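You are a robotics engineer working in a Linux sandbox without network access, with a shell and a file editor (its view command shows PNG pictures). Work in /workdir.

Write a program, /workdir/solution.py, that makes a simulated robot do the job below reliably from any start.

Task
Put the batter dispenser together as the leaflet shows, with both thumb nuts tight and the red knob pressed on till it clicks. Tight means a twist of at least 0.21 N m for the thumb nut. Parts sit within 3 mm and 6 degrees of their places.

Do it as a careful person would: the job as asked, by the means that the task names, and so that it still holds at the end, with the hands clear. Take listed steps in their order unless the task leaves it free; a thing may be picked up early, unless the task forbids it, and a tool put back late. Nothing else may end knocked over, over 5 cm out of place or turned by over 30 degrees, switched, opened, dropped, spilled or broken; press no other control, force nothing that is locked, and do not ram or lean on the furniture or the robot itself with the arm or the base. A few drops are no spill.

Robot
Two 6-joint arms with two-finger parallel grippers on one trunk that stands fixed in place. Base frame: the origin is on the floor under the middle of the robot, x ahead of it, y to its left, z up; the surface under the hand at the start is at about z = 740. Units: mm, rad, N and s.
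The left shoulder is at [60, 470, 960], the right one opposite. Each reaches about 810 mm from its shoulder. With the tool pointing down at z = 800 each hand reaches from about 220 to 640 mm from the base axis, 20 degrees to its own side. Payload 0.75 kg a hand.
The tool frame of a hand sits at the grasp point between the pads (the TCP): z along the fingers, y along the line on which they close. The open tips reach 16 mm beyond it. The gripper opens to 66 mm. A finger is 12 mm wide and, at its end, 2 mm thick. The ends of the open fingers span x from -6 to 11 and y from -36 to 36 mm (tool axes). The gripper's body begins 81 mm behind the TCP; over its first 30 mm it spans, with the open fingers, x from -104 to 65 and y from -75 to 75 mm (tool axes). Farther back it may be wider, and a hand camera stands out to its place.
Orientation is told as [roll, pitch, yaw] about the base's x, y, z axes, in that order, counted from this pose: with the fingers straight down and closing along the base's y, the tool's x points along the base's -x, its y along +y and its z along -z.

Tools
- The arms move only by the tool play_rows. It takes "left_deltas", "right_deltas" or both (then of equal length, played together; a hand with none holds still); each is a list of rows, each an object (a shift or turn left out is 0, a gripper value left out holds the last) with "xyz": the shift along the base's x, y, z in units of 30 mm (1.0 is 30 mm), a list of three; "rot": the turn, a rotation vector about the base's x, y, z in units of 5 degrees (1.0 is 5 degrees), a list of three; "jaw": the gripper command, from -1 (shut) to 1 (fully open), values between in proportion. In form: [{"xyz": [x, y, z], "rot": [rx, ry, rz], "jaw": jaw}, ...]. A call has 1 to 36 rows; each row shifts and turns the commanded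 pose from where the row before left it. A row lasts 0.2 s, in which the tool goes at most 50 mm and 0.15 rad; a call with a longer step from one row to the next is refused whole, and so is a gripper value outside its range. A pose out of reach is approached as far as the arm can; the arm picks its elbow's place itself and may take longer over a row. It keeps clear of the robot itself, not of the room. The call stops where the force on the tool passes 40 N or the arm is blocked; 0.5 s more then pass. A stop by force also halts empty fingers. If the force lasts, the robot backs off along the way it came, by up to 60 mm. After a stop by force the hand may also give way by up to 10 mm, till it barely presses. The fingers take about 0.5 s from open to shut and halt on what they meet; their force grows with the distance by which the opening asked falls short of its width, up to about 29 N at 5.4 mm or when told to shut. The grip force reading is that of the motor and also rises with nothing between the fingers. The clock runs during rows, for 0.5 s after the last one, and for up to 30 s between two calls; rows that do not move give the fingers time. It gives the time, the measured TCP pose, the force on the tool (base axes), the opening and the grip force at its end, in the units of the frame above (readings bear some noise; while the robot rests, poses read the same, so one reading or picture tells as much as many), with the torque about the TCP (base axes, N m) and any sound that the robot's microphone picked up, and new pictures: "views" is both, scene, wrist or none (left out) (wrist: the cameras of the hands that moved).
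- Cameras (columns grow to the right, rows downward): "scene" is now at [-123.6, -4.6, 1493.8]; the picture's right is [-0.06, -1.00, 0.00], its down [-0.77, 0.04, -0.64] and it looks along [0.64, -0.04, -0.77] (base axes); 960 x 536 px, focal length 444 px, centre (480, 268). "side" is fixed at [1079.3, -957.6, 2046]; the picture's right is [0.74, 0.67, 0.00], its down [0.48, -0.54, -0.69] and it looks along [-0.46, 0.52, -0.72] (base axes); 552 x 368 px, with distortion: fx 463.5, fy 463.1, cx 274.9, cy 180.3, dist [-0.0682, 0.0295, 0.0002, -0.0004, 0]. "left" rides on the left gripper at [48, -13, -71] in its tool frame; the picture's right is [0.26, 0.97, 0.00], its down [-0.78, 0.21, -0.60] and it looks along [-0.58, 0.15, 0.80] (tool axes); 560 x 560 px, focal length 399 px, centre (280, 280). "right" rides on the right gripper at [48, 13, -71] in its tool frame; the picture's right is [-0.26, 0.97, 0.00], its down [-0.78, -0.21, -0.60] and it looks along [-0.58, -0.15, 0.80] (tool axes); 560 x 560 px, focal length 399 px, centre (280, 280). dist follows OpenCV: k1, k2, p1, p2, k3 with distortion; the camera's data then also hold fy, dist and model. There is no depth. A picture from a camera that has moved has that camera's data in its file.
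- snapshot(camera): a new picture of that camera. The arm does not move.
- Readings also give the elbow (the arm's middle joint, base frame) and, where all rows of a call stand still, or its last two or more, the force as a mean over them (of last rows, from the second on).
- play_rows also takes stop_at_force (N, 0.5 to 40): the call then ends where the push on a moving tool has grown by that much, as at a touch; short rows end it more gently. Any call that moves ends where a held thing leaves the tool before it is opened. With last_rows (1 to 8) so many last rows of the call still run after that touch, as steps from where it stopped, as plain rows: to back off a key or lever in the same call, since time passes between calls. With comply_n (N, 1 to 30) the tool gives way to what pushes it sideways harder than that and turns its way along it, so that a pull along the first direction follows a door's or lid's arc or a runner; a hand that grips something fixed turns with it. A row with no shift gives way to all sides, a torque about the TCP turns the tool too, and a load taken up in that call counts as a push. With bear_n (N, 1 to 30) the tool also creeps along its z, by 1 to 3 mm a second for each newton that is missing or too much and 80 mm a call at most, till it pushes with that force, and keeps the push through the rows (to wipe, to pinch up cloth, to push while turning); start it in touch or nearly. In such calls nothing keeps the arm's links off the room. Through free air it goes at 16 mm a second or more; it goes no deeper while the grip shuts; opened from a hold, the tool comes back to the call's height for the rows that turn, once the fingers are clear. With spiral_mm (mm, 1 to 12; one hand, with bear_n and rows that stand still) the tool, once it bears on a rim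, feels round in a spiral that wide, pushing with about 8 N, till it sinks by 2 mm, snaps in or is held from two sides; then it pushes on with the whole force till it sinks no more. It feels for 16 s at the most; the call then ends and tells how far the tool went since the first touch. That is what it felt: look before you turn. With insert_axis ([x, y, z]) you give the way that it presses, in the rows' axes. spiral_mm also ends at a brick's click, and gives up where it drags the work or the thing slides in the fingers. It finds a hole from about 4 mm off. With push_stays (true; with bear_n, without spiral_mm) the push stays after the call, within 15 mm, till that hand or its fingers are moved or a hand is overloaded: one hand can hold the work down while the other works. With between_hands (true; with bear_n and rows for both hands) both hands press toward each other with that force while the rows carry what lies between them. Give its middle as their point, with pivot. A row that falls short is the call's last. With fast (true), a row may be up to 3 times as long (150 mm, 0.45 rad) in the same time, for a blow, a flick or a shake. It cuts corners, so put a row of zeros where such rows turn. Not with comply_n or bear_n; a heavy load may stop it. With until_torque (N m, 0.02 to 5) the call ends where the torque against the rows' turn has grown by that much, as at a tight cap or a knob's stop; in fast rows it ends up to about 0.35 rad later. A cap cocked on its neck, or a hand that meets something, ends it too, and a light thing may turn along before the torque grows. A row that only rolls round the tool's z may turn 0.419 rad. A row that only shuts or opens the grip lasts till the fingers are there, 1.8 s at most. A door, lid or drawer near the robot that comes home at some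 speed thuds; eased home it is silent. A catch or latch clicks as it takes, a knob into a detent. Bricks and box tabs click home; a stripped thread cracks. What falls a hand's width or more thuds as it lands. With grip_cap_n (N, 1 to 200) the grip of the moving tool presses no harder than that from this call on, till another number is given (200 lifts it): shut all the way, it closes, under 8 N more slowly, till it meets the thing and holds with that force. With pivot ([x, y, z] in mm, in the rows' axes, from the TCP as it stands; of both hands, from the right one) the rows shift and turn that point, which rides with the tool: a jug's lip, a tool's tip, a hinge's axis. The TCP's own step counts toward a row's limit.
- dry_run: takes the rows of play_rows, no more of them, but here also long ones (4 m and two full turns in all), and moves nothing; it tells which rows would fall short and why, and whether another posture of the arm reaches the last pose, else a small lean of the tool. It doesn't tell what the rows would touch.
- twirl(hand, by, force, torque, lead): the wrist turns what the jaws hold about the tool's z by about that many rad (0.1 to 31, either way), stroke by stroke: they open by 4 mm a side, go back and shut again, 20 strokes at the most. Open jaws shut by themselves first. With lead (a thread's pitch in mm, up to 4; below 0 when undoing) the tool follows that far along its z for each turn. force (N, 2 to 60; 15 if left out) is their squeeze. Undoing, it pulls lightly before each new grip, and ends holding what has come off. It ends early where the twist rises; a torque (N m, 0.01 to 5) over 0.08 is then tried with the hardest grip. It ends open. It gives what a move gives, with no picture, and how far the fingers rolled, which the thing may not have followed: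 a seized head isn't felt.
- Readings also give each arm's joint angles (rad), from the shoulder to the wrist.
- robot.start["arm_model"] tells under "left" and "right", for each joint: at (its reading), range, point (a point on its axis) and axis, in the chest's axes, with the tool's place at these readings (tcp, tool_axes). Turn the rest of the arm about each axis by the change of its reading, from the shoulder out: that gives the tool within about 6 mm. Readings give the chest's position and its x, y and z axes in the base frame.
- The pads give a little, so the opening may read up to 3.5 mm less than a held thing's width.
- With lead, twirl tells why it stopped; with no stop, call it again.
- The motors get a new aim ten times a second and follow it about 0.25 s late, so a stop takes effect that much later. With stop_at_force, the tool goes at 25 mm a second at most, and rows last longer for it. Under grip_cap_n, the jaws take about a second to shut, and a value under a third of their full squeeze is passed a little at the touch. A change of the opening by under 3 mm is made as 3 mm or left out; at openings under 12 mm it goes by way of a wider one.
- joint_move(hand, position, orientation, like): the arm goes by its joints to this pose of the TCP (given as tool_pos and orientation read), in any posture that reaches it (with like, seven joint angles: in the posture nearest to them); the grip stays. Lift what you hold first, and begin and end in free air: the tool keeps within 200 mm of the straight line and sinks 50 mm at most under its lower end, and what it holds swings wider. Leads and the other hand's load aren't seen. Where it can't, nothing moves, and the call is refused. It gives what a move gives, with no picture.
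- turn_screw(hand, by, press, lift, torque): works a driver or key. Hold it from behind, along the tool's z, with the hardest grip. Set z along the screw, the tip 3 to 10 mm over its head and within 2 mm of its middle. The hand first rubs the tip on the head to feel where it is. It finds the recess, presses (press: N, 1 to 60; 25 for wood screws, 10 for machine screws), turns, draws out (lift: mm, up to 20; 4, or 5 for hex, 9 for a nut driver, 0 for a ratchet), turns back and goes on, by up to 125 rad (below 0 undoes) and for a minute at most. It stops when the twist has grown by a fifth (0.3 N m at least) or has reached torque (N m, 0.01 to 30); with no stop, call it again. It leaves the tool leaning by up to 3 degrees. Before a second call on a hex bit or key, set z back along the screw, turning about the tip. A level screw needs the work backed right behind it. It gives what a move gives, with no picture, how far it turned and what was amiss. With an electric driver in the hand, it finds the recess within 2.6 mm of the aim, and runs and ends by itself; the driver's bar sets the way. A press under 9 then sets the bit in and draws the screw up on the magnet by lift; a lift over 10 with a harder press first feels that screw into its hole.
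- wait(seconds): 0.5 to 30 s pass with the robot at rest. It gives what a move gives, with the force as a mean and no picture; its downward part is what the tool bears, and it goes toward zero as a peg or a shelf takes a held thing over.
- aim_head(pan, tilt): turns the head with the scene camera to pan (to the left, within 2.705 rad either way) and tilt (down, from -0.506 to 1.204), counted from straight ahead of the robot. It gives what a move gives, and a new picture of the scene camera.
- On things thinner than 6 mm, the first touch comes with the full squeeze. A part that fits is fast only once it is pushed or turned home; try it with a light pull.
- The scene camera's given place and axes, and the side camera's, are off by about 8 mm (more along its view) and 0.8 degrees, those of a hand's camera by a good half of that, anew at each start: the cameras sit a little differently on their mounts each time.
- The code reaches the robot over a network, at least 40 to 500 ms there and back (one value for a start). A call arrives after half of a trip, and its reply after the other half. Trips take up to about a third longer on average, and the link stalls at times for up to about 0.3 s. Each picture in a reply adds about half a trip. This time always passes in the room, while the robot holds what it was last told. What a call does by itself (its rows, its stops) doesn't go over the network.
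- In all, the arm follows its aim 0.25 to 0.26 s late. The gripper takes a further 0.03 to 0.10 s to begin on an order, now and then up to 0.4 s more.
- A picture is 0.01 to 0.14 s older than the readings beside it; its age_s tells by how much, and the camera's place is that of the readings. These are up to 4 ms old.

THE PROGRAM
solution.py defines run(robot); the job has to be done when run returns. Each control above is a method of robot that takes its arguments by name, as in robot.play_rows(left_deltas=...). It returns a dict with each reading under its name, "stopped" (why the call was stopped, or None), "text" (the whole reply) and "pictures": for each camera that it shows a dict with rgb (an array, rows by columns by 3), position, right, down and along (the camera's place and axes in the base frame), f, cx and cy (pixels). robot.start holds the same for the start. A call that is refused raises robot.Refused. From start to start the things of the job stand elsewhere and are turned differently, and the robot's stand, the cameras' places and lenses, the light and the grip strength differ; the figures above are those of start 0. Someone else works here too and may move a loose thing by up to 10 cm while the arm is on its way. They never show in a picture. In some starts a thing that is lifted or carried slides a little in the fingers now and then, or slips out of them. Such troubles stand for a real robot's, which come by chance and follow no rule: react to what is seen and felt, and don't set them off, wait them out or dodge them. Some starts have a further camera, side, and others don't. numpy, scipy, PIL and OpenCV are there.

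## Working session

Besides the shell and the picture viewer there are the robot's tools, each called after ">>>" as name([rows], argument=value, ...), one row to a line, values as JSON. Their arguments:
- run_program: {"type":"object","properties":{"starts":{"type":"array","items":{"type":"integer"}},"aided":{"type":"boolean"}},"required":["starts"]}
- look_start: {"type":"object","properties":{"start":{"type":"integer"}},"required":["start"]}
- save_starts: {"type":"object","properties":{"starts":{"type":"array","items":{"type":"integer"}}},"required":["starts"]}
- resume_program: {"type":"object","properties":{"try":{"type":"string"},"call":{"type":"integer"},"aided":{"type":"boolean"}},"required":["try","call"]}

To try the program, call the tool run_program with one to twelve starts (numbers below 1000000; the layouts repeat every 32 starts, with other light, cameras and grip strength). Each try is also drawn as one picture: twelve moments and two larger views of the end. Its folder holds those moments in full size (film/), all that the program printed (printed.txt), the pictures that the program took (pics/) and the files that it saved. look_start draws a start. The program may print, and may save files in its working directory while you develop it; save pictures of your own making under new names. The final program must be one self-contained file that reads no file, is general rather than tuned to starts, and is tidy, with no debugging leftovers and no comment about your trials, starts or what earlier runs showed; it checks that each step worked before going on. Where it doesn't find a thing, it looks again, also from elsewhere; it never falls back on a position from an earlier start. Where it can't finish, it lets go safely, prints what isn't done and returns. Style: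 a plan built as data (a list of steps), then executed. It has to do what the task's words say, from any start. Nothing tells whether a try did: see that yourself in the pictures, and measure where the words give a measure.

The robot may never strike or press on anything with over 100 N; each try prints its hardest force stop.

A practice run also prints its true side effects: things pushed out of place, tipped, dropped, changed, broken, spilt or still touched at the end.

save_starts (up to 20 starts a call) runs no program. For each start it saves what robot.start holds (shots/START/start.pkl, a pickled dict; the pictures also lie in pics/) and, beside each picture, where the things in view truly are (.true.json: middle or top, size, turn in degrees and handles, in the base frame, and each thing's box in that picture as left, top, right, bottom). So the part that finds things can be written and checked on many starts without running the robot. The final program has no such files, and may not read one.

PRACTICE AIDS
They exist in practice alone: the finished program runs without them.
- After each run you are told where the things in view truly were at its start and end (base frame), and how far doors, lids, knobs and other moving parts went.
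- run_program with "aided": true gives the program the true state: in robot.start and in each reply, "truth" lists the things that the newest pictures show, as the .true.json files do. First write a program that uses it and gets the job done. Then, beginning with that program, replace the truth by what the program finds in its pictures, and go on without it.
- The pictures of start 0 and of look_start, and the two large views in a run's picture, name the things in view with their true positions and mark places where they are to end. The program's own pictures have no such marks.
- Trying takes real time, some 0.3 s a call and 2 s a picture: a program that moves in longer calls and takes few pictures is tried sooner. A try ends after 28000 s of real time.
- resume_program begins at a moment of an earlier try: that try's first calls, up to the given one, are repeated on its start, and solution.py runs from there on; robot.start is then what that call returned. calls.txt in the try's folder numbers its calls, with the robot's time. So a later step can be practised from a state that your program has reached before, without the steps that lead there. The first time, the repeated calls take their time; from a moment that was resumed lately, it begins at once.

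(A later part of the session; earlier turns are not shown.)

```bash
cd /workdir && ls -la . dev tmp runs && wc -l dev/*.py
```

```text
.:
total 48
drwxr-xr-x  8 agent agent  4096 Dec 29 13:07 .
drwxr-xr-x 22 root  root   4096 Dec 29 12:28 ..
drwxr-xr-x  2 agent agent  4096 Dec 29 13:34 dev
drwxr-xr-x  2 agent agent  4096 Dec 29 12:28 pics
drwxr-xr-x  8 agent agent  4096 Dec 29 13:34 runs
drwxr-xr-x 34 agent agent  4096 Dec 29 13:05 shots
-rw-r--r--  1 agent agent 16097 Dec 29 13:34 solution.py
drwxr-xr-x  3 agent agent  4096 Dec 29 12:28 start0
drwxr-xr-x  2 agent agent  4096 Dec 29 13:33 tmp

dev:
total 64
drwxr-xr-x 2 agent agent 4096 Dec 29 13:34 .
drwxr-xr-x 8 agent agent 4096 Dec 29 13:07 ..
-rw-r--r-- 1 agent agent 3118 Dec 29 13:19 arm0.py
-rw-r--r-- 1 agent agent 3513 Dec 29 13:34 arm1.py
-rw-r--r-- 1 agent agent 2007 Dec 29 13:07 basic.py
-rw-r--r-- 1 agent agent  590 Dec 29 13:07 e1.py
-rw-r--r-- 1 agent agent 2943 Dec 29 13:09 e2.py
-rw-r--r-- 1 agent agent 1738 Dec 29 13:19 e3.py
-rw-r--r-- 1 agent agent  569 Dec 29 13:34 e4.py
-rw-r--r-- 1 agent agent 4661 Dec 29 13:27 geo.py
-rw-r--r-- 1 agent agent 1342 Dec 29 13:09 kin.py
-rw-r--r-- 1 agent agent 4536 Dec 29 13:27 off.py
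-rw-r--r-- 1 agent agent 5548 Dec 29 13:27 vis.py

runs:
total 32
drwxr-xr-x 8 agent agent 4096 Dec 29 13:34 .
drwxr-xr-x 8 agent agent 4096 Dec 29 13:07 ..
drwxr-xr-x 4 agent agent 4096 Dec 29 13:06 003_start1
drwxr-xr-x 4 agent agent 4096 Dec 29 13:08 004_start1
drwxr-xr-x 4 agent agent 4096 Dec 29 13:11 005_start1
drwxr-xr-x 4 agent agent 4096 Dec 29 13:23 006_start1
drwxr-xr-x 4 agent agent 4096 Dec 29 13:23 006_start22
drwxr-xr-x 4 agent agent 4096 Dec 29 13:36 007_start1

tmp:
total 3600
drwxr-xr-x 2 agent agent    4096 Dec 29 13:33 .
drwxr-xr-x 8 agent agent    4096 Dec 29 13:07 ..
-rw-r--r-- 1 agent agent     507 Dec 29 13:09 a1.py
-rw-r--r-- 1 agent agent     456 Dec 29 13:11 a2.py
-rw-r--r-- 1 agent agent   64858 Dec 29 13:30 cal_006_start1.pkl
-rw-r--r-- 1 agent agent   64858 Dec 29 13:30 cal_006_start22.pkl
-rw-r--r-- 1 agent agent     480 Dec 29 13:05 cams.py
-rw-r--r-- 1 agent agent    4334 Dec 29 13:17 cams5.pkl
-rw-r--r-- 1 agent agent    5484 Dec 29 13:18 cams5b.pkl
-rw-r--r-- 1 agent agent     460 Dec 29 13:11 fing.py
-rw-r--r-- 1 agent agent    1375 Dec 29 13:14 g1.py
-rw-r--r-- 1 agent agent     802 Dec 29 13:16 g2.py
-rw-r--r-- 1 agent agent     793 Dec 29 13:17 g3.py
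-rw-r--r-- 1 agent agent    2040 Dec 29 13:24 k1.py
-rw-r--r-- 1 agent agent    2046 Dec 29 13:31 k2.py
-rw-r--r-- 1 agent agent    1405 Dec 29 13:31 k3.py
-rw-r--r-- 1 agent agent    1244 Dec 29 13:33 k4.py
-rw-r--r-- 1 agent agent     487 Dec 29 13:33 k5.py
-rw-r--r-- 1 agent agent   44664 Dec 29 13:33 m.png
-rw-r--r-- 1 agent agent 3410408 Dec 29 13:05 m1.png
-rw-r--r-- 1 agent agent     587 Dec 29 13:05 mont.py
-rw-r--r-- 1 agent agent     918 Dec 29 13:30 o1.txt
-rw-r--r-- 1 agent agent     622 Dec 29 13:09 show.py
-rw-r--r-- 1 agent agent     727 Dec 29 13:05 tab.py
-rw-r--r-- 1 agent agent     455 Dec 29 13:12 tab2.py
-rw-r--r-- 1 agent agent     619 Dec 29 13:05 tab3.py
   58 dev/arm0.py
   70 dev/arm1.py
   37 dev/basic.py
   17 dev/e1.py
   68 dev/e2.py
   30 dev/e3.py
   12 dev/e4.py
   75 dev/geo.py
   31 dev/kin.py
   80 dev/off.py
  120 dev/vis.py
  598 total
```

```bash
cd /workdir && cat dev/basic.py dev/kin.py dev/arm0.py dev/arm1.py dev/e4.py
```

```text
import numpy as np, pickle, cv2, os, time
from scipy.spatial.transform import Rotation as Rot
np.set_printoptions(suppress=True,precision=2,linewidth=200)
R0=np.diag([-1.,1,-1])
SH={'left':np.array([60,470,960.]),'right':np.array([60,-470,960.])}
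def pose(r,h):
    return np.array(r[h+'_tool_pos'],float), Rot.from_euler('xyz',r[h+'_orientation']).as_matrix()@R0
def ori(yaw,tilt=0,roll=0):
    # yaw about z, tilt outward (fingers point along heading), roll about the tool z
    return Rot.from_euler('z',yaw,degrees=True).as_matrix()@Rot.from_euler('y',-tilt,degrees=True).as_matrix()@Rot.from_euler('z',roll,degrees=True).as_matrix()@R0
def rv(R): return np.degrees(Rot.from_matrix(R).as_rotvec())
class A:
    def __init__(s,robot):
        s.robot=robot; s.r=robot.start; s.n=0; s.log=[]
        s.cmd={h:pose(s.r,h) for h in SH}
        s.keep(s.r,'start')
    def keep(s,r,tag=''):
        d={k:v for k,v in r.items() if k!='pictures'}
        d['tag']=tag; d['cmd']=dict(s.cmd)
        d['pictures']={c:{k:(cv2.imencode('.png',v[:,:,::-1])[1] if k=='rgb' else v) for k,v in p.items()} for c,p in (r.get('pictures') or {}).items()}
        s.log.append(d)
    def save(s): pickle.dump(s.log,open('log.pkl','wb'))
    def rows(s,h,p,R,step=30):
        p0,Ra=s.cmd[h]
        d=np.array(p,float)-p0; w=Rot.from_matrix(R@Ra.T).as_rotvec()
        n=int(max(1,np.ceil(np.linalg.norm(d)/step),np.ceil(np.linalg.norm(w)/0.12)))
        return [{'xyz':list(d/n/30),'rot':list(np.degrees(w)/n/5)} for _ in range(n)]
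    def go(s,h,p,R,jaw=None,views='none',step=30,pause=1,tag='',quiet=False,**kw):
        rows=s.rows(h,p,R,step)
        if jaw is not None: rows[0]['jaw']=jaw
        rows+=[{}]*pause
        s.r=s.robot.play_rows(**{h+'_deltas':rows},views=views,**kw)
        s.cmd[h]=(np.array(p,float),R)
        p1,R1=pose(s.r,h)
        if not quiet: print(h,np.array(p,float),'err',p1-p,rv(R1@R.T),s.r['stopped'],s.r[h+'_force'],s.r[h+'_gripper_width'])
        s.keep(s.r,tag)
        return s.r
JOINTS=[0,1,3,4,5,6]
def rodrigues(w):
    return cv2.Rodrigues(np.asarray(w,float))[0]
def logrot(R):
    return Rot.from_matrix(R).as_rotvec()
class Kin:
    def __init__(s,start,h):
        m=start['arm_model'][h]; c=np.array(start['chest position'],float)
        s.q0=np.array(m['at'])[JOINTS]; s.lim=np.array(m['range'])[JOINTS]
        s.pt=np.array(m['point'])[JOINTS]+c
        ax=np.array(m['axis'],float)[JOINTS]; s.ax=ax/np.linalg.norm(ax,axis=1)[:,None]
        s.p0=np.array(m['tcp'])+c; s.R0=Rot.from_matrix(np.array(m['tool_axes']).T).as_matrix()
    def chain(s,q):
        R=np.eye(3); t=np.zeros(3); P=np.zeros((6,3)); Ax=np.zeros((6,3))
        for j in range(6):
            P[j]=R@s.pt[j]+t; Ax[j]=R@s.ax[j]
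            R=R@rodrigues(s.ax[j]*(q[j]-s.q0[j])); t=P[j]-R@s.pt[j]
        return R@s.p0+t,R@s.R0,P,Ax
    def fk(s,q): return s.chain(q)[:2]
    def jac(s,q):
        p,R,P,Ax=s.chain(q)
        return np.vstack([np.cross(Ax,p-P).T,Ax.T])
    def ik(s,p,R,q):
        q=np.array(q,float)
        for _ in range(30):
            p1,R1,P,Ax=s.chain(q)
            e=np.r_[p-p1,logrot(R@R1.T)]
            if np.abs(e[:3]).max()<1e-3 and np.abs(e[3:]).max()<1e-6: return q
            J=np.vstack([np.cross(Ax,p1-P).T,Ax.T])
            d=np.linalg.solve(J,e); q+=d*min(1,0.4/np.abs(d).max())
        return None
def ry(a):
    c,s=np.cos(a),np.sin(a); o=np.zeros_like(c)
    return np.stack([c,o,s,o,o+1,o,-s,o,c],-1).reshape(np.shape(a)+(3,3))
def rz(a):
    c,s=np.cos(a),np.sin(a); o=np.zeros_like(c)
    return np.stack([c,-s,o,s,c,o,o,o,o+1],-1).reshape(np.shape(a)+(3,3))
class Links:
    def __init__(s,start,h):
        m=start['arm_model'][h]; pt=np.array(m['point']); at=m['at']
        s.S=pt[1]+start['chest position']
        s.L1=np.linalg.norm(pt[3]-pt[1]); s.L2=np.linalg.norm(pt[5]-pt[3]); s.L3=np.linalg.norm(m['tcp']-pt[5])
        d=pt[3]-pt[1]; heading=np.arctan2(*(pt[5]-pt[1])[1::-1])
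        s.bend=np.arctan2(d[0]*np.cos(heading)+d[1]*np.sin(heading),d[2])-at[1]
    def fk(s,q):
        q=np.asarray(q,float); A=rz(q[...,0])
        E=s.S+s.L1*(A@ry(q[...,1]+s.bend))[...,2]
        F=A@ry(q[...,1]+q[...,2]); W=E+s.L2*F[...,2]
        R=F@rz(q[...,3])@ry(q[...,4])@rz(q[...,5])
        return W+s.L3*R[...,2],R,E,W
    def ik(s,p,R):
        W=p-s.L3*R[...,2]-s.S
        q1=np.arctan2(W[...,1],W[...,0]); r=np.hypot(W[...,0],W[...,1]); h=W[...,2]
        with np.errstate(invalid='ignore'): e=np.arccos((r*r+h*h-s.L1**2-s.L2**2)/(2*s.L1*s.L2))
        q2=np.arctan2(r,h)-np.arctan2(s.L2*np.sin(e),s.L1+s.L2*np.cos(e))-s.bend; q3=e+s.bend
        M=np.swapaxes(rz(q1)@ry(q2+q3),-1,-2)@R
        return np.stack([q1,q2,q3,np.arctan2(M[...,1,2],M[...,0,2]),np.arccos(np.clip(M[...,2,2],-1,1)),np.arctan2(M[...,2,1],-M[...,2,0])],-1)
LO=np.array([-2,-1.2,.5,-1.7,.3,-2.8]); HI=np.array([2,1.17,2.7,1.7,2.1,2.8])
def fine(q): return bool(np.all((q>LO)&(q<HI)))
class B(A):
    def __init__(s,robot):
        s.K={h:Links(robot.start,h) for h in SH}
        s.aim={h:s.K[h].ik(*pose(robot.start,h)) for h in SH}
        A.__init__(s,robot)
    def keep(s,r,tag=''):
        A.keep(s,r,tag); s.log[-1]['aim']=dict(s.aim)
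    def q(s,h): return s.K[h].ik(*pose(s.r,h))
    def jrows(s,h,qs):
        p,R=s.K[h].fk(np.vstack([s.aim[h],qs]))[:2]
        return [{'xyz':list((p[i+1]-p[i])/30),'rot':list(rv(R[i+1]@R[i].T)/5)} for i in range(len(qs))]
    def jpath(s,h,q,step=35):
        qs=np.linspace(s.aim[h],q,21); p,R=s.K[h].fk(qs)[:2]
        n=max(np.linalg.norm(np.diff(p,axis=0),axis=1).max()*20/step,max(np.linalg.norm(rv(R[i+1]@R[i].T)) for i in range(20))*20/7.5)
        return np.linspace(s.aim[h],q,int(n)+2)[1:]
    def jgo(s,h,q,views='none',tag='',jaw=None,pause=1,check=True,step=35,**kw):
        qs=s.jpath(h,q,step)
        while len(qs):
            part,qs=qs[:33],qs[33:]
            rows=s.jrows(h,part)
            if check:
                d=s.robot.dry_run(**{h+'_deltas':rows})
                if 'short' in d['text']: print('dry',d['text']); return False
            if jaw is not None: rows[0]['jaw']=jaw
            s.r=s.robot.play_rows(**{h+'_deltas':rows+[{}]*pause},views=views if not len(qs) else 'none',**kw)
            s.aim[h]=part[-1]
            if s.r['stopped'] or 'out of reach' in s.r['text']:
                print('STOP',s.r['stopped'],[k for k in s.r if 'reach' in k]); s.aim[h]=s.q(h); s.keep(s.r,tag); return False
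        s.keep(s.r,tag)
        return True
class Arm:
    def __init__(s,bench,name):
        s.b=bench; s.name=name; s.links=Links(bench.reply,name)
        s.err=np.zeros(15); s.band=np.array([3.5,11,10,3.5,3.5,3.5])/1000; s.way=np.zeros(6)
        s.lag=np.zeros(6)
    @property
    def q(s): return s.links.ik(*pose(s.b.reply,s.name))
    def tool(s,q=None):
        p,R=s.links.fk((s.q if q is None else q)+np.radians(s.err[:6]))[:2]
        return frame(p+s.err[6:9],R)
    def joints(s,T): return s.links.ik(T[...,:3,3]-s.err[6:9],T[...,:3,:3])-np.radians(s.err[:6])
    def rows(s,aims):
        p,R=s.links.fk(np.array(aims))[:2]
        return [{'xyz':list((p[i+1]-p[i])/30),'rot':list(rv(R[i+1]@R[i].T)/5)} for i in range(len(p)-1)]
    def play(s,qs,jaw=None,views='none',rest=True,press=False,tag='',wait=2,dead=4e-4,**kw):
        q0=s.q; aims=[q0+s.lag]; prev=q0; lag=s.lag; way=s.way.copy()
        for q in qs:
            d=q-prev; mv=abs(d)>dead; way=np.where(mv,np.sign(d),way)
            lag=np.where(mv,np.sign(d)*s.band,lag); prev=np.where(mv,q,prev); aims.append(prev+lag)
        if rest: aims+=[aims[-1]]*wait+[prev]; lag=0*lag
        rows=s.rows(aims)
        if jaw is not None: rows[0]['jaw']=jaw
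        r=s.b.call('play_rows',tag,**{s.name+'_deltas':rows},views=views,**kw)
        q=s.q
        ok=not r['stopped'] and 'out of reach' not in r['text']
        if not ok: print('STOP',r['stopped'],[r[k] for k in r if 'reach' in k])
        if ok and not press and abs(prev-q0).max()<.05:
            turned=(way*s.way<0)
            s.band=np.clip(s.band+np.where(turned,np.clip((prev-q)*way,-.006,.006)*.4,0),.001,.02)
        s.way=way; s.lag=(aims[-1]-q) if press and ok else lag*ok
        return r
    def line(s,T,step=25):
        A=s.tool(); w=logrot(T[:3,:3]@A[:3,:3].T); d=T[:3,3]-A[:3,3]
        n=int(max(np.linalg.norm(d)/step,np.linalg.norm(w)/(.1*min(step,25)/25)))+1
        qs=[s.joints(frame(A[:3,3]+d*t,rodrigues(w*t)@A[:3,:3])) for t in np.arange(1,n+1)/n]
        assert np.isfinite(qs).all()
        return qs
    def slide(s,T,step=25,**kw):
        qs=s.line(T,step)
        while len(qs)>32: s.play(qs[:32]); qs=s.line(T,step)
        return s.play(qs,**kw)
    def swing(s,T,**kw):
        q=s.joints(T); assert np.isfinite(q).all()
        while True:
            qs=np.linspace(s.q,q,21); p,R=s.links.fk(qs)[:2]
            n=max(np.linalg.norm(np.diff(p,axis=0),axis=1).max()*20/35,max(np.linalg.norm(rv(R[i+1]@R[i].T)) for i in range(20))*20/6.5)
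            qs=np.linspace(s.q,q,int(n)+2)[1:]
            if len(qs)<=32: return s.play(qs,**kw)
            s.play(qs[:32])
    def miss(s,T):
        A=s.tool(); return np.r_[A[:3,3]-T[:3,3],rv(A[:3,:3]@T[:3,:3].T)]
    def settle(s,T,tol=.3,tries=6,show=False):
        for i in range(tries):
            e=s.miss(T)
            if show: print('   ',e,(s.band*1000).round(1))
            if np.linalg.norm(e[:2])<tol and abs(e[2])<2*tol and np.linalg.norm(e[3:])<tol: return i
            s.slide(T)
        return tries
    def grip(s,w,n=4,**kw):
        s.b.call('play_rows','',**{s.name+'_deltas':[{'jaw':w/33-1}]+[{}]*n},**kw)
        return s.b.reply[s.name+'_gripper_width']
class Bench:
    def __init__(s,robot):
        s.robot=robot; s.reply=robot.start; s.log=[]; s.cmd={}
        s.arms={h:Arm(s,h) for h in SH}; s.keep(s.reply,'start')
    keep=A.keep; save=A.save
    def call(s,name,tag='',**kw):
        r=getattr(s.robot,name)(**kw)
        if name=='snapshot': r={**s.reply,**r}
        s.reply=r; s.keep(r,tag); return r
def run(robot):
    b=Bench(robot); rng=np.random.default_rng(0)
    a=b.arms['right']
    for P,R in(([400,-200,950],ori(30)),([420,-30,960],ori(50,25)),([330,-120,830],ori(50,0))):
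        T=frame(P,R); a.swing(T); print('big',a.settle(T,show=True))
        for i in range(6):
            T2=nudge(T,np.r_[rng.normal(0,2,3),rng.normal(0,.3,3)])
            print('small',a.settle(T2,show=i>3))
        b.call('wait',seconds=5); print('creep',a.miss(T2))
        for i in range(4):
            T2=frame([0,0,-3])@T2; a.slide(T2); print('down',a.miss(T2))
    b.save()
```

```bash
cd /workdir && cat dev/vis.py dev/off.py dev/geo.py
```

```text
def frame(p=(0,0,0),R=None):
    T=np.eye(4); T[:3,3]=p
    if R is not None: T[:3,:3]=R
    return T
def inverse(T):
    return frame(-T[:3,:3].T@T[:3,3],T[:3,:3].T)
def carry(T,P):
    return np.asarray(P,float)@T[:3,:3].T+T[:3,3]
def spin(deg):
    return rodrigues([0,0,np.radians(deg)])
def nudge(T,x):
    """shift (mm) and turn (degrees) in the parent's axes about T's origin"""
    return frame(T[:3,3]+x[:3],rodrigues(np.radians(x[3:6]))@T[:3,:3])
class Shape:
    def __init__(s):
        s.lines=[]; s.circles=[]; s.cones=[]; s.boxes=[]
    def loop(s,x,y,z,hx,hy):
        c=[(x-hx,y-hy,z),(x+hx,y-hy,z),(x+hx,y+hy,z),(x-hx,y+hy,z)]
        s.lines+=[(c[i],c[(i+1)%4]) for i in range(4)]
        return s
    def box(s,x,y,z0,z1,hx,hy,foot=True):
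        s.loop(x,y,z1,hx,hy)
        if foot: s.loop(x,y,z0,hx,hy)
        s.lines+=[((x+a*hx,y+b*hy,z0),(x+a*hx,y+b*hy,z1)) for a in(-1,1) for b in(-1,1)]
        s.boxes.append(((x-hx,y-hy,z0),(x+hx,y+hy,z1)))
        return s
    def circle(s,x,y,z,r):
        s.circles.append((x,y,z,r)); return s
    def lathe(s,prof,x=0,y=0,smooth=()):
        for i,(r,z) in enumerate(prof):
            if r>0 and i not in smooth: s.circle(x,y,z,r)
        s.cones+=[(x,y,a[1],a[0],b[1],b[0]) for a,b in zip(prof,prof[1:])]
        return s
    def outline(s,eye,step,counts=None):
        P=[];T=[];ns=[]
        def count(length):
            ns.append(max(1,int(round(length/step))) if counts is None else counts[len(ns)])
            return (np.arange(ns[-1])[:,None]+.5)/ns[-1]
        segs=[np.array(l,float) for l in s.lines]
        for x,y,z0,r0,z1,r1 in s.cones:
            if abs(z1-z0)<1e-6: continue
            k=(r1-r0)/(z1-z0); d=np.hypot(eye[0]-x,eye[1]-y)
            c=(r0+k*(eye[2]-z0))/max(d,1e-6)
            for sg in(-1,1):
                a=np.arctan2(eye[1]-y,eye[0]-x)+sg*np.arccos(np.clip(c,-1,1))
                u,v=np.cos(a),np.sin(a)
                segs.append(np.array([(x+r0*u,y+r0*v,z0),(x+r1*u,y+r1*v,z1)])*(1 if abs(c)<1 else np.nan))
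        for a,b in segs:
            L=np.linalg.norm(b-a); t=count(L if L==L else 0)
            P.append(a+t*(b-a)); T.append(np.tile((b-a)/L,(len(t),1)))
        for x,y,z,r in s.circles:
            a=2*np.pi*count(max(2*np.pi*r,12*step))[:,0]
            P.append(np.c_[x+r*np.cos(a),y+r*np.sin(a),z+0*a]); T.append(np.c_[-np.sin(a),np.cos(a),0*a])
        return np.vstack(P),np.vstack(T),ns
    def hides(s,P,eye,gap=0.4):
        D=eye-P; L=np.linalg.norm(D,axis=1); D=D/L[:,None]
        hit=np.zeros(len(P),bool)
        with np.errstate(all='ignore'):
            for lo,hi in s.boxes:
                a=(np.array(lo)+.1-P)/D; b=(np.array(hi)-.1-P)/D
                t0=np.minimum(a,b).max(1); t1=np.maximum(a,b).min(1)
                hit|=(t1>t0)&(t1>0)&(t0<L)
            for x,y,z0,r0,z1,r1 in s.cones:
                X=P[:,0]-x; Y=P[:,1]-y
                if abs(z1-z0)<1e-6:
                    t=(z0-P[:,2])/D[:,2]; r=np.hypot(X+t*D[:,0],Y+t*D[:,1])
                    hit|=(t>gap)&(t<L)&(r>min(r0,r1))&(r<max(r0,r1))
                    continue
                k=(r1-r0)/(z1-z0); r=r0+k*(P[:,2]-z0)
                A=D[:,0]**2+D[:,1]**2-(k*D[:,2])**2; B=X*D[:,0]+Y*D[:,1]-r*k*D[:,2]; C=X*X+Y*Y-r*r
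                w=np.sqrt(B*B-A*C)
                for t in((-B+w)/A,(-B-w)/A):
                    z=P[:,2]+t*D[:,2]
                    hit|=(t>gap)&(t<L)&((z-z0)*(z-z1)<0)
        return hit
class View:
    def __init__(s,pic):
        s.rgb=pic['rgb']; s.f=pic['f']; s.c=np.array([pic['cx'],pic['cy']])-.5
        s.told=frame(pic['position'],Rot.from_matrix(np.c_[pic['right'],pic['down'],pic['along']]).as_matrix())
        s.cam=s.told.copy()
        s.free=np.ones(s.rgb.shape[:2],np.uint8)
    @property
    def soft(s):
        if getattr(View,'last',(None,))[0] is not s: View.last=(s,cv2.GaussianBlur(s.rgb.astype(np.float32),(0,0),0.7))
        return View.last[1]
    @property
    def tone(s): return np.log(s.soft+25)
    def pixel(s,Q):
        return s.f*Q[...,:2]/np.maximum(Q[...,2:],1e-3)+s.c
    def project(s,P):
        return s.pixel(carry(inverse(s.cam),P))
    def shows(s,uv,m=3):
        h,w=s.free.shape
        ok=(uv[:,0]>m)&(uv[:,0]<w-1-m)&(uv[:,1]>m)&(uv[:,1]<h-1-m)
        ok[ok]=s.free[uv[ok,1].astype(int),uv[ok,0].astype(int)]>0
        return ok
    def edges(s,uv,n,reach):
        """signed offsets and strengths of the edges along each normal"""
        d=np.arange(-reach-1.5,reach+1.51,.5); t=np.c_[-n[:,1],n[:,0]]
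        prof=0
        for a in(-1.5,0,1.5):
            X=(uv+a*t)[:,None]+d[None,:,None]*n[:,None]
            prof=prof+cv2.remap(s.soft,X.astype(np.float32),None,cv2.INTER_CUBIC,borderMode=cv2.BORDER_REPLICATE)/3
        g=np.sqrt(((prof[:,2:]-prof[:,:-2])**2).mean(2)); d=d[1:-1]
        level=prof[:,2:-2].mean(2)+25
        l,m,r=g[:,:-2],g[:,1:-1],g[:,2:]
        peak=(m>l)&(m>=r)
        off=d[1:-1]+.25*(l-r)/np.minimum(l-2*m+r,-1e-9)
        return np.where(peak,off,0),np.where(peak,m/level,0)
def samples(view,shape,M,step,hiders=()):
    """M: shape -> camera"""
    eye=inverse(M)[:3,3]
    P,T,ns=shape.outline(eye,step)
    ok=np.isfinite(P).all(1); P=np.nan_to_num(P); T=np.nan_to_num(T)
    Q=carry(M,P); uv=view.pixel(Q); t=view.pixel(carry(M,P+.1*T))-uv
    tl=np.linalg.norm(t,axis=1)+1e-12; t/=tl[:,None]
    ok&=(Q[:,2]>15)&view.shows(uv)&~shape.hides(P,eye)&(tl*Q[:,2]/view.f>.015)
    for other,Mo in hiders:
        Mi=inverse(Mo); ok&=~other.hides(carry(Mi,Q),Mi[:3,3])
    return P,uv,np.c_[-t[:,1],t[:,0]],ok,ns
import os; os.environ['OMP_NUM_THREADS']='1'; os.environ['OPENBLAS_NUM_THREADS']='1'
# offline helpers
exec(open('/workdir/dev/basic.py').read()); exec(open('/workdir/dev/kin.py').read()); exec(open('/workdir/dev/vis.py').read())
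def load(run): return pickle.load(open(run+'/log.pkl','rb'))
def view_of(r,c=None):
    ps=r['pictures']; c=c or [k for k in ps if k in('left','right')][0]
    p=dict(ps[c]); 
    if p['rgb'].ndim<3: p['rgb']=cv2.imdecode(p['rgb'],1)[:,:,::-1].copy()
    v=View(p); v.hand=c; v.r=r; v.tool=frame(*pose(r,c))
    dark=(cv2.GaussianBlur(v.rgb.max(2),(0,0),2)<85).astype(np.uint8)
    n,lab=cv2.connectedComponents(cv2.morphologyEx(dark,cv2.MORPH_OPEN,np.ones((9,9),np.uint8)))
    m=np.isin(lab,[l for l in (lab[330,5],lab[330,554],lab[260,5],lab[260,554],lab[500,5],lab[500,554],lab[400,5],lab[400,554]) if l])
    v.free=1-cv2.dilate(m.astype(np.uint8),np.ones((11,11),np.uint8))
    return v
def draw(v,items,sc=1,crop=None,step=2,flip=True):
    im=v.rgb[:,:,::-1].copy(); im=(255*(im/255.)**.75).astype(np.uint8)
    x0,y0,x1,y1=crop or (0,0,im.shape[1],im.shape[0])
    im=cv2.resize(im[y0:y1,x0:x1],None,fx=sc,fy=sc,interpolation=cv2.INTER_CUBIC)
    for sh,M in items:
        P,uv,n,ok,_=samples(v,sh,M,step)
        for u in uv[ok]:
            q=((u+.5-[x0,y0])*sc-.5)
            cv2.circle(im,tuple(np.round(q*16).astype(int)),10,(255,0,255),-1,cv2.LINE_AA,4)
    return cv2.rotate(im,cv2.ROTATE_180) if flip else im
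def sheet(ims,out='/workdir/tmp/m.png',cols=3):
    ims=list(ims); H=max(i.shape[0] for i in ims); W=max(i.shape[1] for i in ims)
    ims=[cv2.copyMakeBorder(i,0,H-i.shape[0],0,W-i.shape[1],0) for i in ims]
    while len(ims)%cols: ims.append(np.zeros_like(ims[0]))
    cv2.imwrite(out,np.vstack([np.hstack(ims[i:i+cols]) for i in range(0,len(ims),cols)]))
def fit(x,sig,build,reaches=(10,6,4,3,2,2),step=3,verbose=False):
    """build(x) -> list of (view, shape, M). Prior: x0 +- sig"""
    x0=np.array(x,float); x=x0.copy(); sig=np.array(sig,float)
    for reach in reaches:
        items=build(x); data=[]
        for k,(v,sh,M) in enumerate(items):
            P,uv,n,ok,ns=samples(v,sh,M,step,[(s2,M2) for j,(v2,s2,M2) in enumerate(items) if v2 is v and j!=k])
            if ok.sum()==0: data.append(None); continue
            off,g=v.edges(uv[ok],n[ok],reach)
            data.append((ok,ns,uv[ok],n[ok],off,g/(g+.05)*(g>.012)))
        def resid(x):
            out=[]
            for (v,sh,M),d in zip(build(x),data):
                if d is None: continue
                P=sh.outline(inverse(M)[:3,3],step,d[1])[0][d[0]]
                out.append(np.nan_to_num(((v.pixel(carry(M,P))-d[2])*d[3]).sum(1)))
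            return np.concatenate(out)
        J=np.array([(resid(x+.01*min(1,s)*e))/(.01*min(1,s)) for e,s in zip(np.eye(len(x)),sig)]).T
        off=np.vstack([d[4] for d in data if d is not None]); g=np.vstack([d[5] for d in data if d is not None])
        dx=np.zeros(len(x))
        for sc in np.geomspace(reach*.5,max(reach*.2,.6),6):
            e=off-(J@dx)[:,None]; w=g*np.exp(-.5*(e/sc)**2)
            tot=w.sum(1); tgt=(w*off).sum(1)/(tot+1e-9); W=tot/(tot+.25)*np.minimum(1,w.max(1)*1.5)/max(sc,1)**2*.3
            H=J.T@(W[:,None]*J)+np.diag(1/sig**2)
            dx=np.linalg.solve(H,J.T@(W*tgt)-(x-x0)/sig**2)
        x=x+dx
    e=off-(J@dx)[:,None]; w=(g*np.exp(-.5*(e/.8)**2)).max(1)
    return x,np.sqrt(np.diag(np.linalg.inv(H))),w.mean()
def gradmaps(v,blur=1.5):
    gx=cv2.Sobel(v.tone,cv2.CV_32F,1,0)/8; gy=cv2.Sobel(v.tone,cv2.CV_32F,0,1)/8
    out=[]
    for k in range(8):
        a=k*np.pi/8
        g=np.sqrt(((gx*np.cos(a)+gy*np.sin(a))**2).mean(2)); t=np.sqrt(((gy*np.cos(a)-gx*np.sin(a))**2).mean(2))
        g=np.maximum(g-1.5*t,0); g=g/(g+.03)*v.free
        out.append(cv2.GaussianBlur(g,(0,0),blur))
    return np.array(out)
def coarse(v,items,span=44,rolls=(-4,-2,0,2,4),scales=(.94,1,1.06)):
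    G=gradmaps(v); U=[];N=[]
    for sh,M in items:
        P,uv,n,ok,_=samples(v,sh,M,5); U.append(uv[ok]); N.append(n[ok])
    U=np.vstack(U); N=np.vstack(N); k=np.round(np.arctan2(N[:,1],N[:,0])/(np.pi/8)).astype(int)%8
    s=np.arange(-span,span+1,2); S=np.stack(np.meshgrid(s,s),-1).reshape(-1,2); best=(-1,)
    c=U.mean(0)
    for r in rolls:
      for sc in scales:
        Ur=sc*(U-c)@spin(r)[:2,:2].T+c
        X=np.clip(np.round(Ur[None]+S[:,None]).astype(int),0,559)
        score=G[k[None],X[...,1],X[...,0]].mean(1); i=score.argmax()
        if score[i]>best[0]: best=(score[i],Ur+S[i])
    return U,best[1],best[0]
import scipy.sparse as sp
from scipy.optimize import least_squares
D=dict(bt=12,bx=94.6,by=54.6,sx=78,so=11,si=6.3,ro=31,ri=28,rh=4,
 rx0=270,rx1=570,ez=103,ry0=-315,ry1=-150,lx0=270,lx1=570,ly0=95,ly1=260,ho=11,hh=18,cr=17,ch=12,pegx=435,pegy=-195,
 pb=137,pr=3,rr=4,dz=70,dt=3,dr=14,ballr=11,ballz=20,
 fr=53.5,fi=51.5,fz=65,fs=10,fsz=12,ew=13,et=6,eh=4,fho=22,fhh=14,fin=6,
 barh=3.7,barc=5,barx=311,bary=-28,bara=-92,basex=423,basey=-20,basea=-88)
def shapes(d):
    class o: pass
    o.__dict__
    for k,v in d.items(): setattr(o,k,v)
    S={}
    s=Shape().box(0,0,0,o.bt,o.bx,o.by,foot=False)
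    for x in(-o.sx,o.sx): s.box(x,0,o.bt,38,o.so,o.so).loop(x,0,38,o.si,o.si)
    S['base']=(s,frame([o.basex,o.basey,740],spin(o.basea)))
    s=Shape().box((o.rx0+o.rx1)/2,(o.ry0+o.ry1)/2,-8,0,(o.rx1-o.rx0)/2,(o.ry1-o.ry0)/2,foot=False)
    for y in(-195,-270): s.box(530,y,0,o.hh,o.ho,o.ho)
    s.lathe([(o.cr,0),(o.cr,o.ch)],435,-270)
    s.box((o.lx0+o.lx1)/2,(o.ly0+o.ly1)/2,-8,0,(o.lx1-o.lx0)/2,(o.ly1-o.ly0)/2,foot=False)
    s.lathe([(o.fho,0),(o.fho,o.fhh)],505,185)
    S['boards']=(s,frame([0,0,748]))
    s=Shape().box(0,0,0,o.pb,6,6).lathe([(o.pr,o.pb),(o.pr,162)],smooth=[0,1])
    S['p1']=(s,frame([530,-195,748])); S['p2']=(s,frame([530,-270,748]))
    s=Shape().lathe([(o.rr,o.ballz+o.ballr),(o.rr,o.dz),(o.dr,o.dz),(o.dr,o.dz+o.dt),(o.rr,o.dz+o.dt),(o.rr,133)],smooth=[0,1])
    S['rod']=(s,frame([435,-270,748]))
    s=Shape().lathe([(o.fs,0),(o.fs,o.fsz),(o.fr,o.fz),(o.fr,105),(o.fi,105),(o.fi,o.fz+1),(o.fs-1,o.fsz+1)],smooth=[6])
    for k in(-1,1): s.box(k*73,0,o.ez-o.et,o.ez,20,o.ew).circle(k*o.sx,0,o.ez,o.eh)
    S['funnel']=(s,frame([505,185,748],spin(-90)))
    s=Shape().box(0,0,0,8,93,13).circle(0,0,8,o.barc)
    for k in(-1,1): s.circle(k*o.sx,0,8,o.barh)
    S['bar']=(s,frame([o.barx,o.bary,750],spin(o.bara)))
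    return S
def localise(v,S,x0=None,span=44):
    cam0=v.told; x0=np.zeros(6) if x0 is None else x0
    items=lambda x:[(v,sh,inverse(nudge(cam0,x))@T) for sh,T in S.values()]
    it=[(sh,M) for _,sh,M in items(x0)]
    U,U2,sc=coarse(v,it,span=span,scales=(.97,1,1.03))
    W=np.vstack([carry(T,P[ok]) for (sh,T),(_,M) in zip(S.values(),it) for P,uv,n,ok,_ in [samples(v,sh,M,5)]])
    x=least_squares(lambda x:np.r_[(v.pixel(carry(inverse(nudge(cam0,x)),W))-U2).ravel()*.1,(x-x0)/[6,6,6,3,3,3]],x0).x
    x,sd,q=fit(x,[10,10,10,4,4,4],items,reaches=(14,10,6,4,3,2))
    v.cam=nudge(cam0,x)
    return x,sd,q,sc
def ba(vs,D,free,shapes,reaches=(6,4,3,2,2),step=2.5,sigd=1.5):
    D=dict(D); D0=dict(D); nd=len(free); n=nd+6*len(vs)
    for reach in reaches:
        S=shapes(D); Sp=[shapes({**D,k:D[k]+.02}) for k in free]
        Js=[];OFF=[];G=[]
        for k,v in enumerate(vs):
            Ms={nm:inverse(v.cam)@T for nm,(sh,T) in S.items()}
            for nm,(sh,T) in S.items():
                M=Ms[nm]
                P,uv,nr,ok,ns=samples(v,sh,M,step,[(S[o][0],Ms[o]) for o in S if o!=nm])
                if ok.sum()==0: continue
                off,g=v.edges(uv[ok],nr[ok],reach); k4=np.argsort(-g,1)[:,:4]; off=np.take_along_axis(off,k4,1); g=np.take_along_axis(g,k4,1); OFF.append(off); G.append(g/(g+.05)*(g>.012))
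                J=np.zeros((ok.sum(),n)); eye=inverse(M)[:3,3]
                for j,s2 in enumerate(Sp):
                    a,T2=s2[nm]
                    if a.lines==sh.lines and a.circles==sh.circles and a.cones==sh.cones and (T2==T).all(): continue
                    P2=a.outline(eye,step,ns)[0][ok]
                    J[:,j]=np.nan_to_num(((v.project(carry(T2,P2))-uv[ok])*nr[ok]).sum(1)/.02)
                for j in range(6):
                    J[:,nd+6*k+j]=((v.pixel(carry(inverse(nudge(v.cam,np.eye(6)[j]*.01))@T,P[ok]))-uv[ok])*nr[ok]).sum(1)/.01
                Js.append(sp.csr_matrix(J))
        J=sp.vstack(Js).tocsr(); off=np.vstack(OFF); g=np.vstack(G); dx=np.zeros(n)
        sig=np.r_[[sigd]*nd,[5,5,5,2,2,2]*len(vs)]; cur=np.r_[[D[k]-D0[k] for k in free],np.zeros(6*len(vs))]
        for sc in np.geomspace(reach*.5,max(reach*.2,.6),8):
            e=off-(J@dx)[:,None]; w=g*np.exp(-.5*(e/sc)**2)
            tot=w.sum(1); tgt=(w*off).sum(1)/(tot+1e-9); W=tot/(tot+.25)*np.minimum(1,w.max(1)*1.5)/max(sc,1)**2*.3
            H=(J.T@sp.diags(W)@J).toarray()+np.diag(1/sig**2)
            dx=np.linalg.solve(H,J.T@(W*tgt)-cur/sig**2)
        for j,k in enumerate(free): D[k]+=dx[j]
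        for k,v in enumerate(vs): v.cam=nudge(v.cam,dx[nd+6*k:nd+6*k+6])
    sd=np.sqrt(np.diag(np.linalg.inv(H)))
    print(' '.join(f'{k}={D[k]:.2f}({sd[j]:.2f})' for j,k in enumerate(free)), 'q',np.mean((g*np.exp(-.5*((off-(J@dx)[:,None])/.8)**2)).max(1)))
    return D
```

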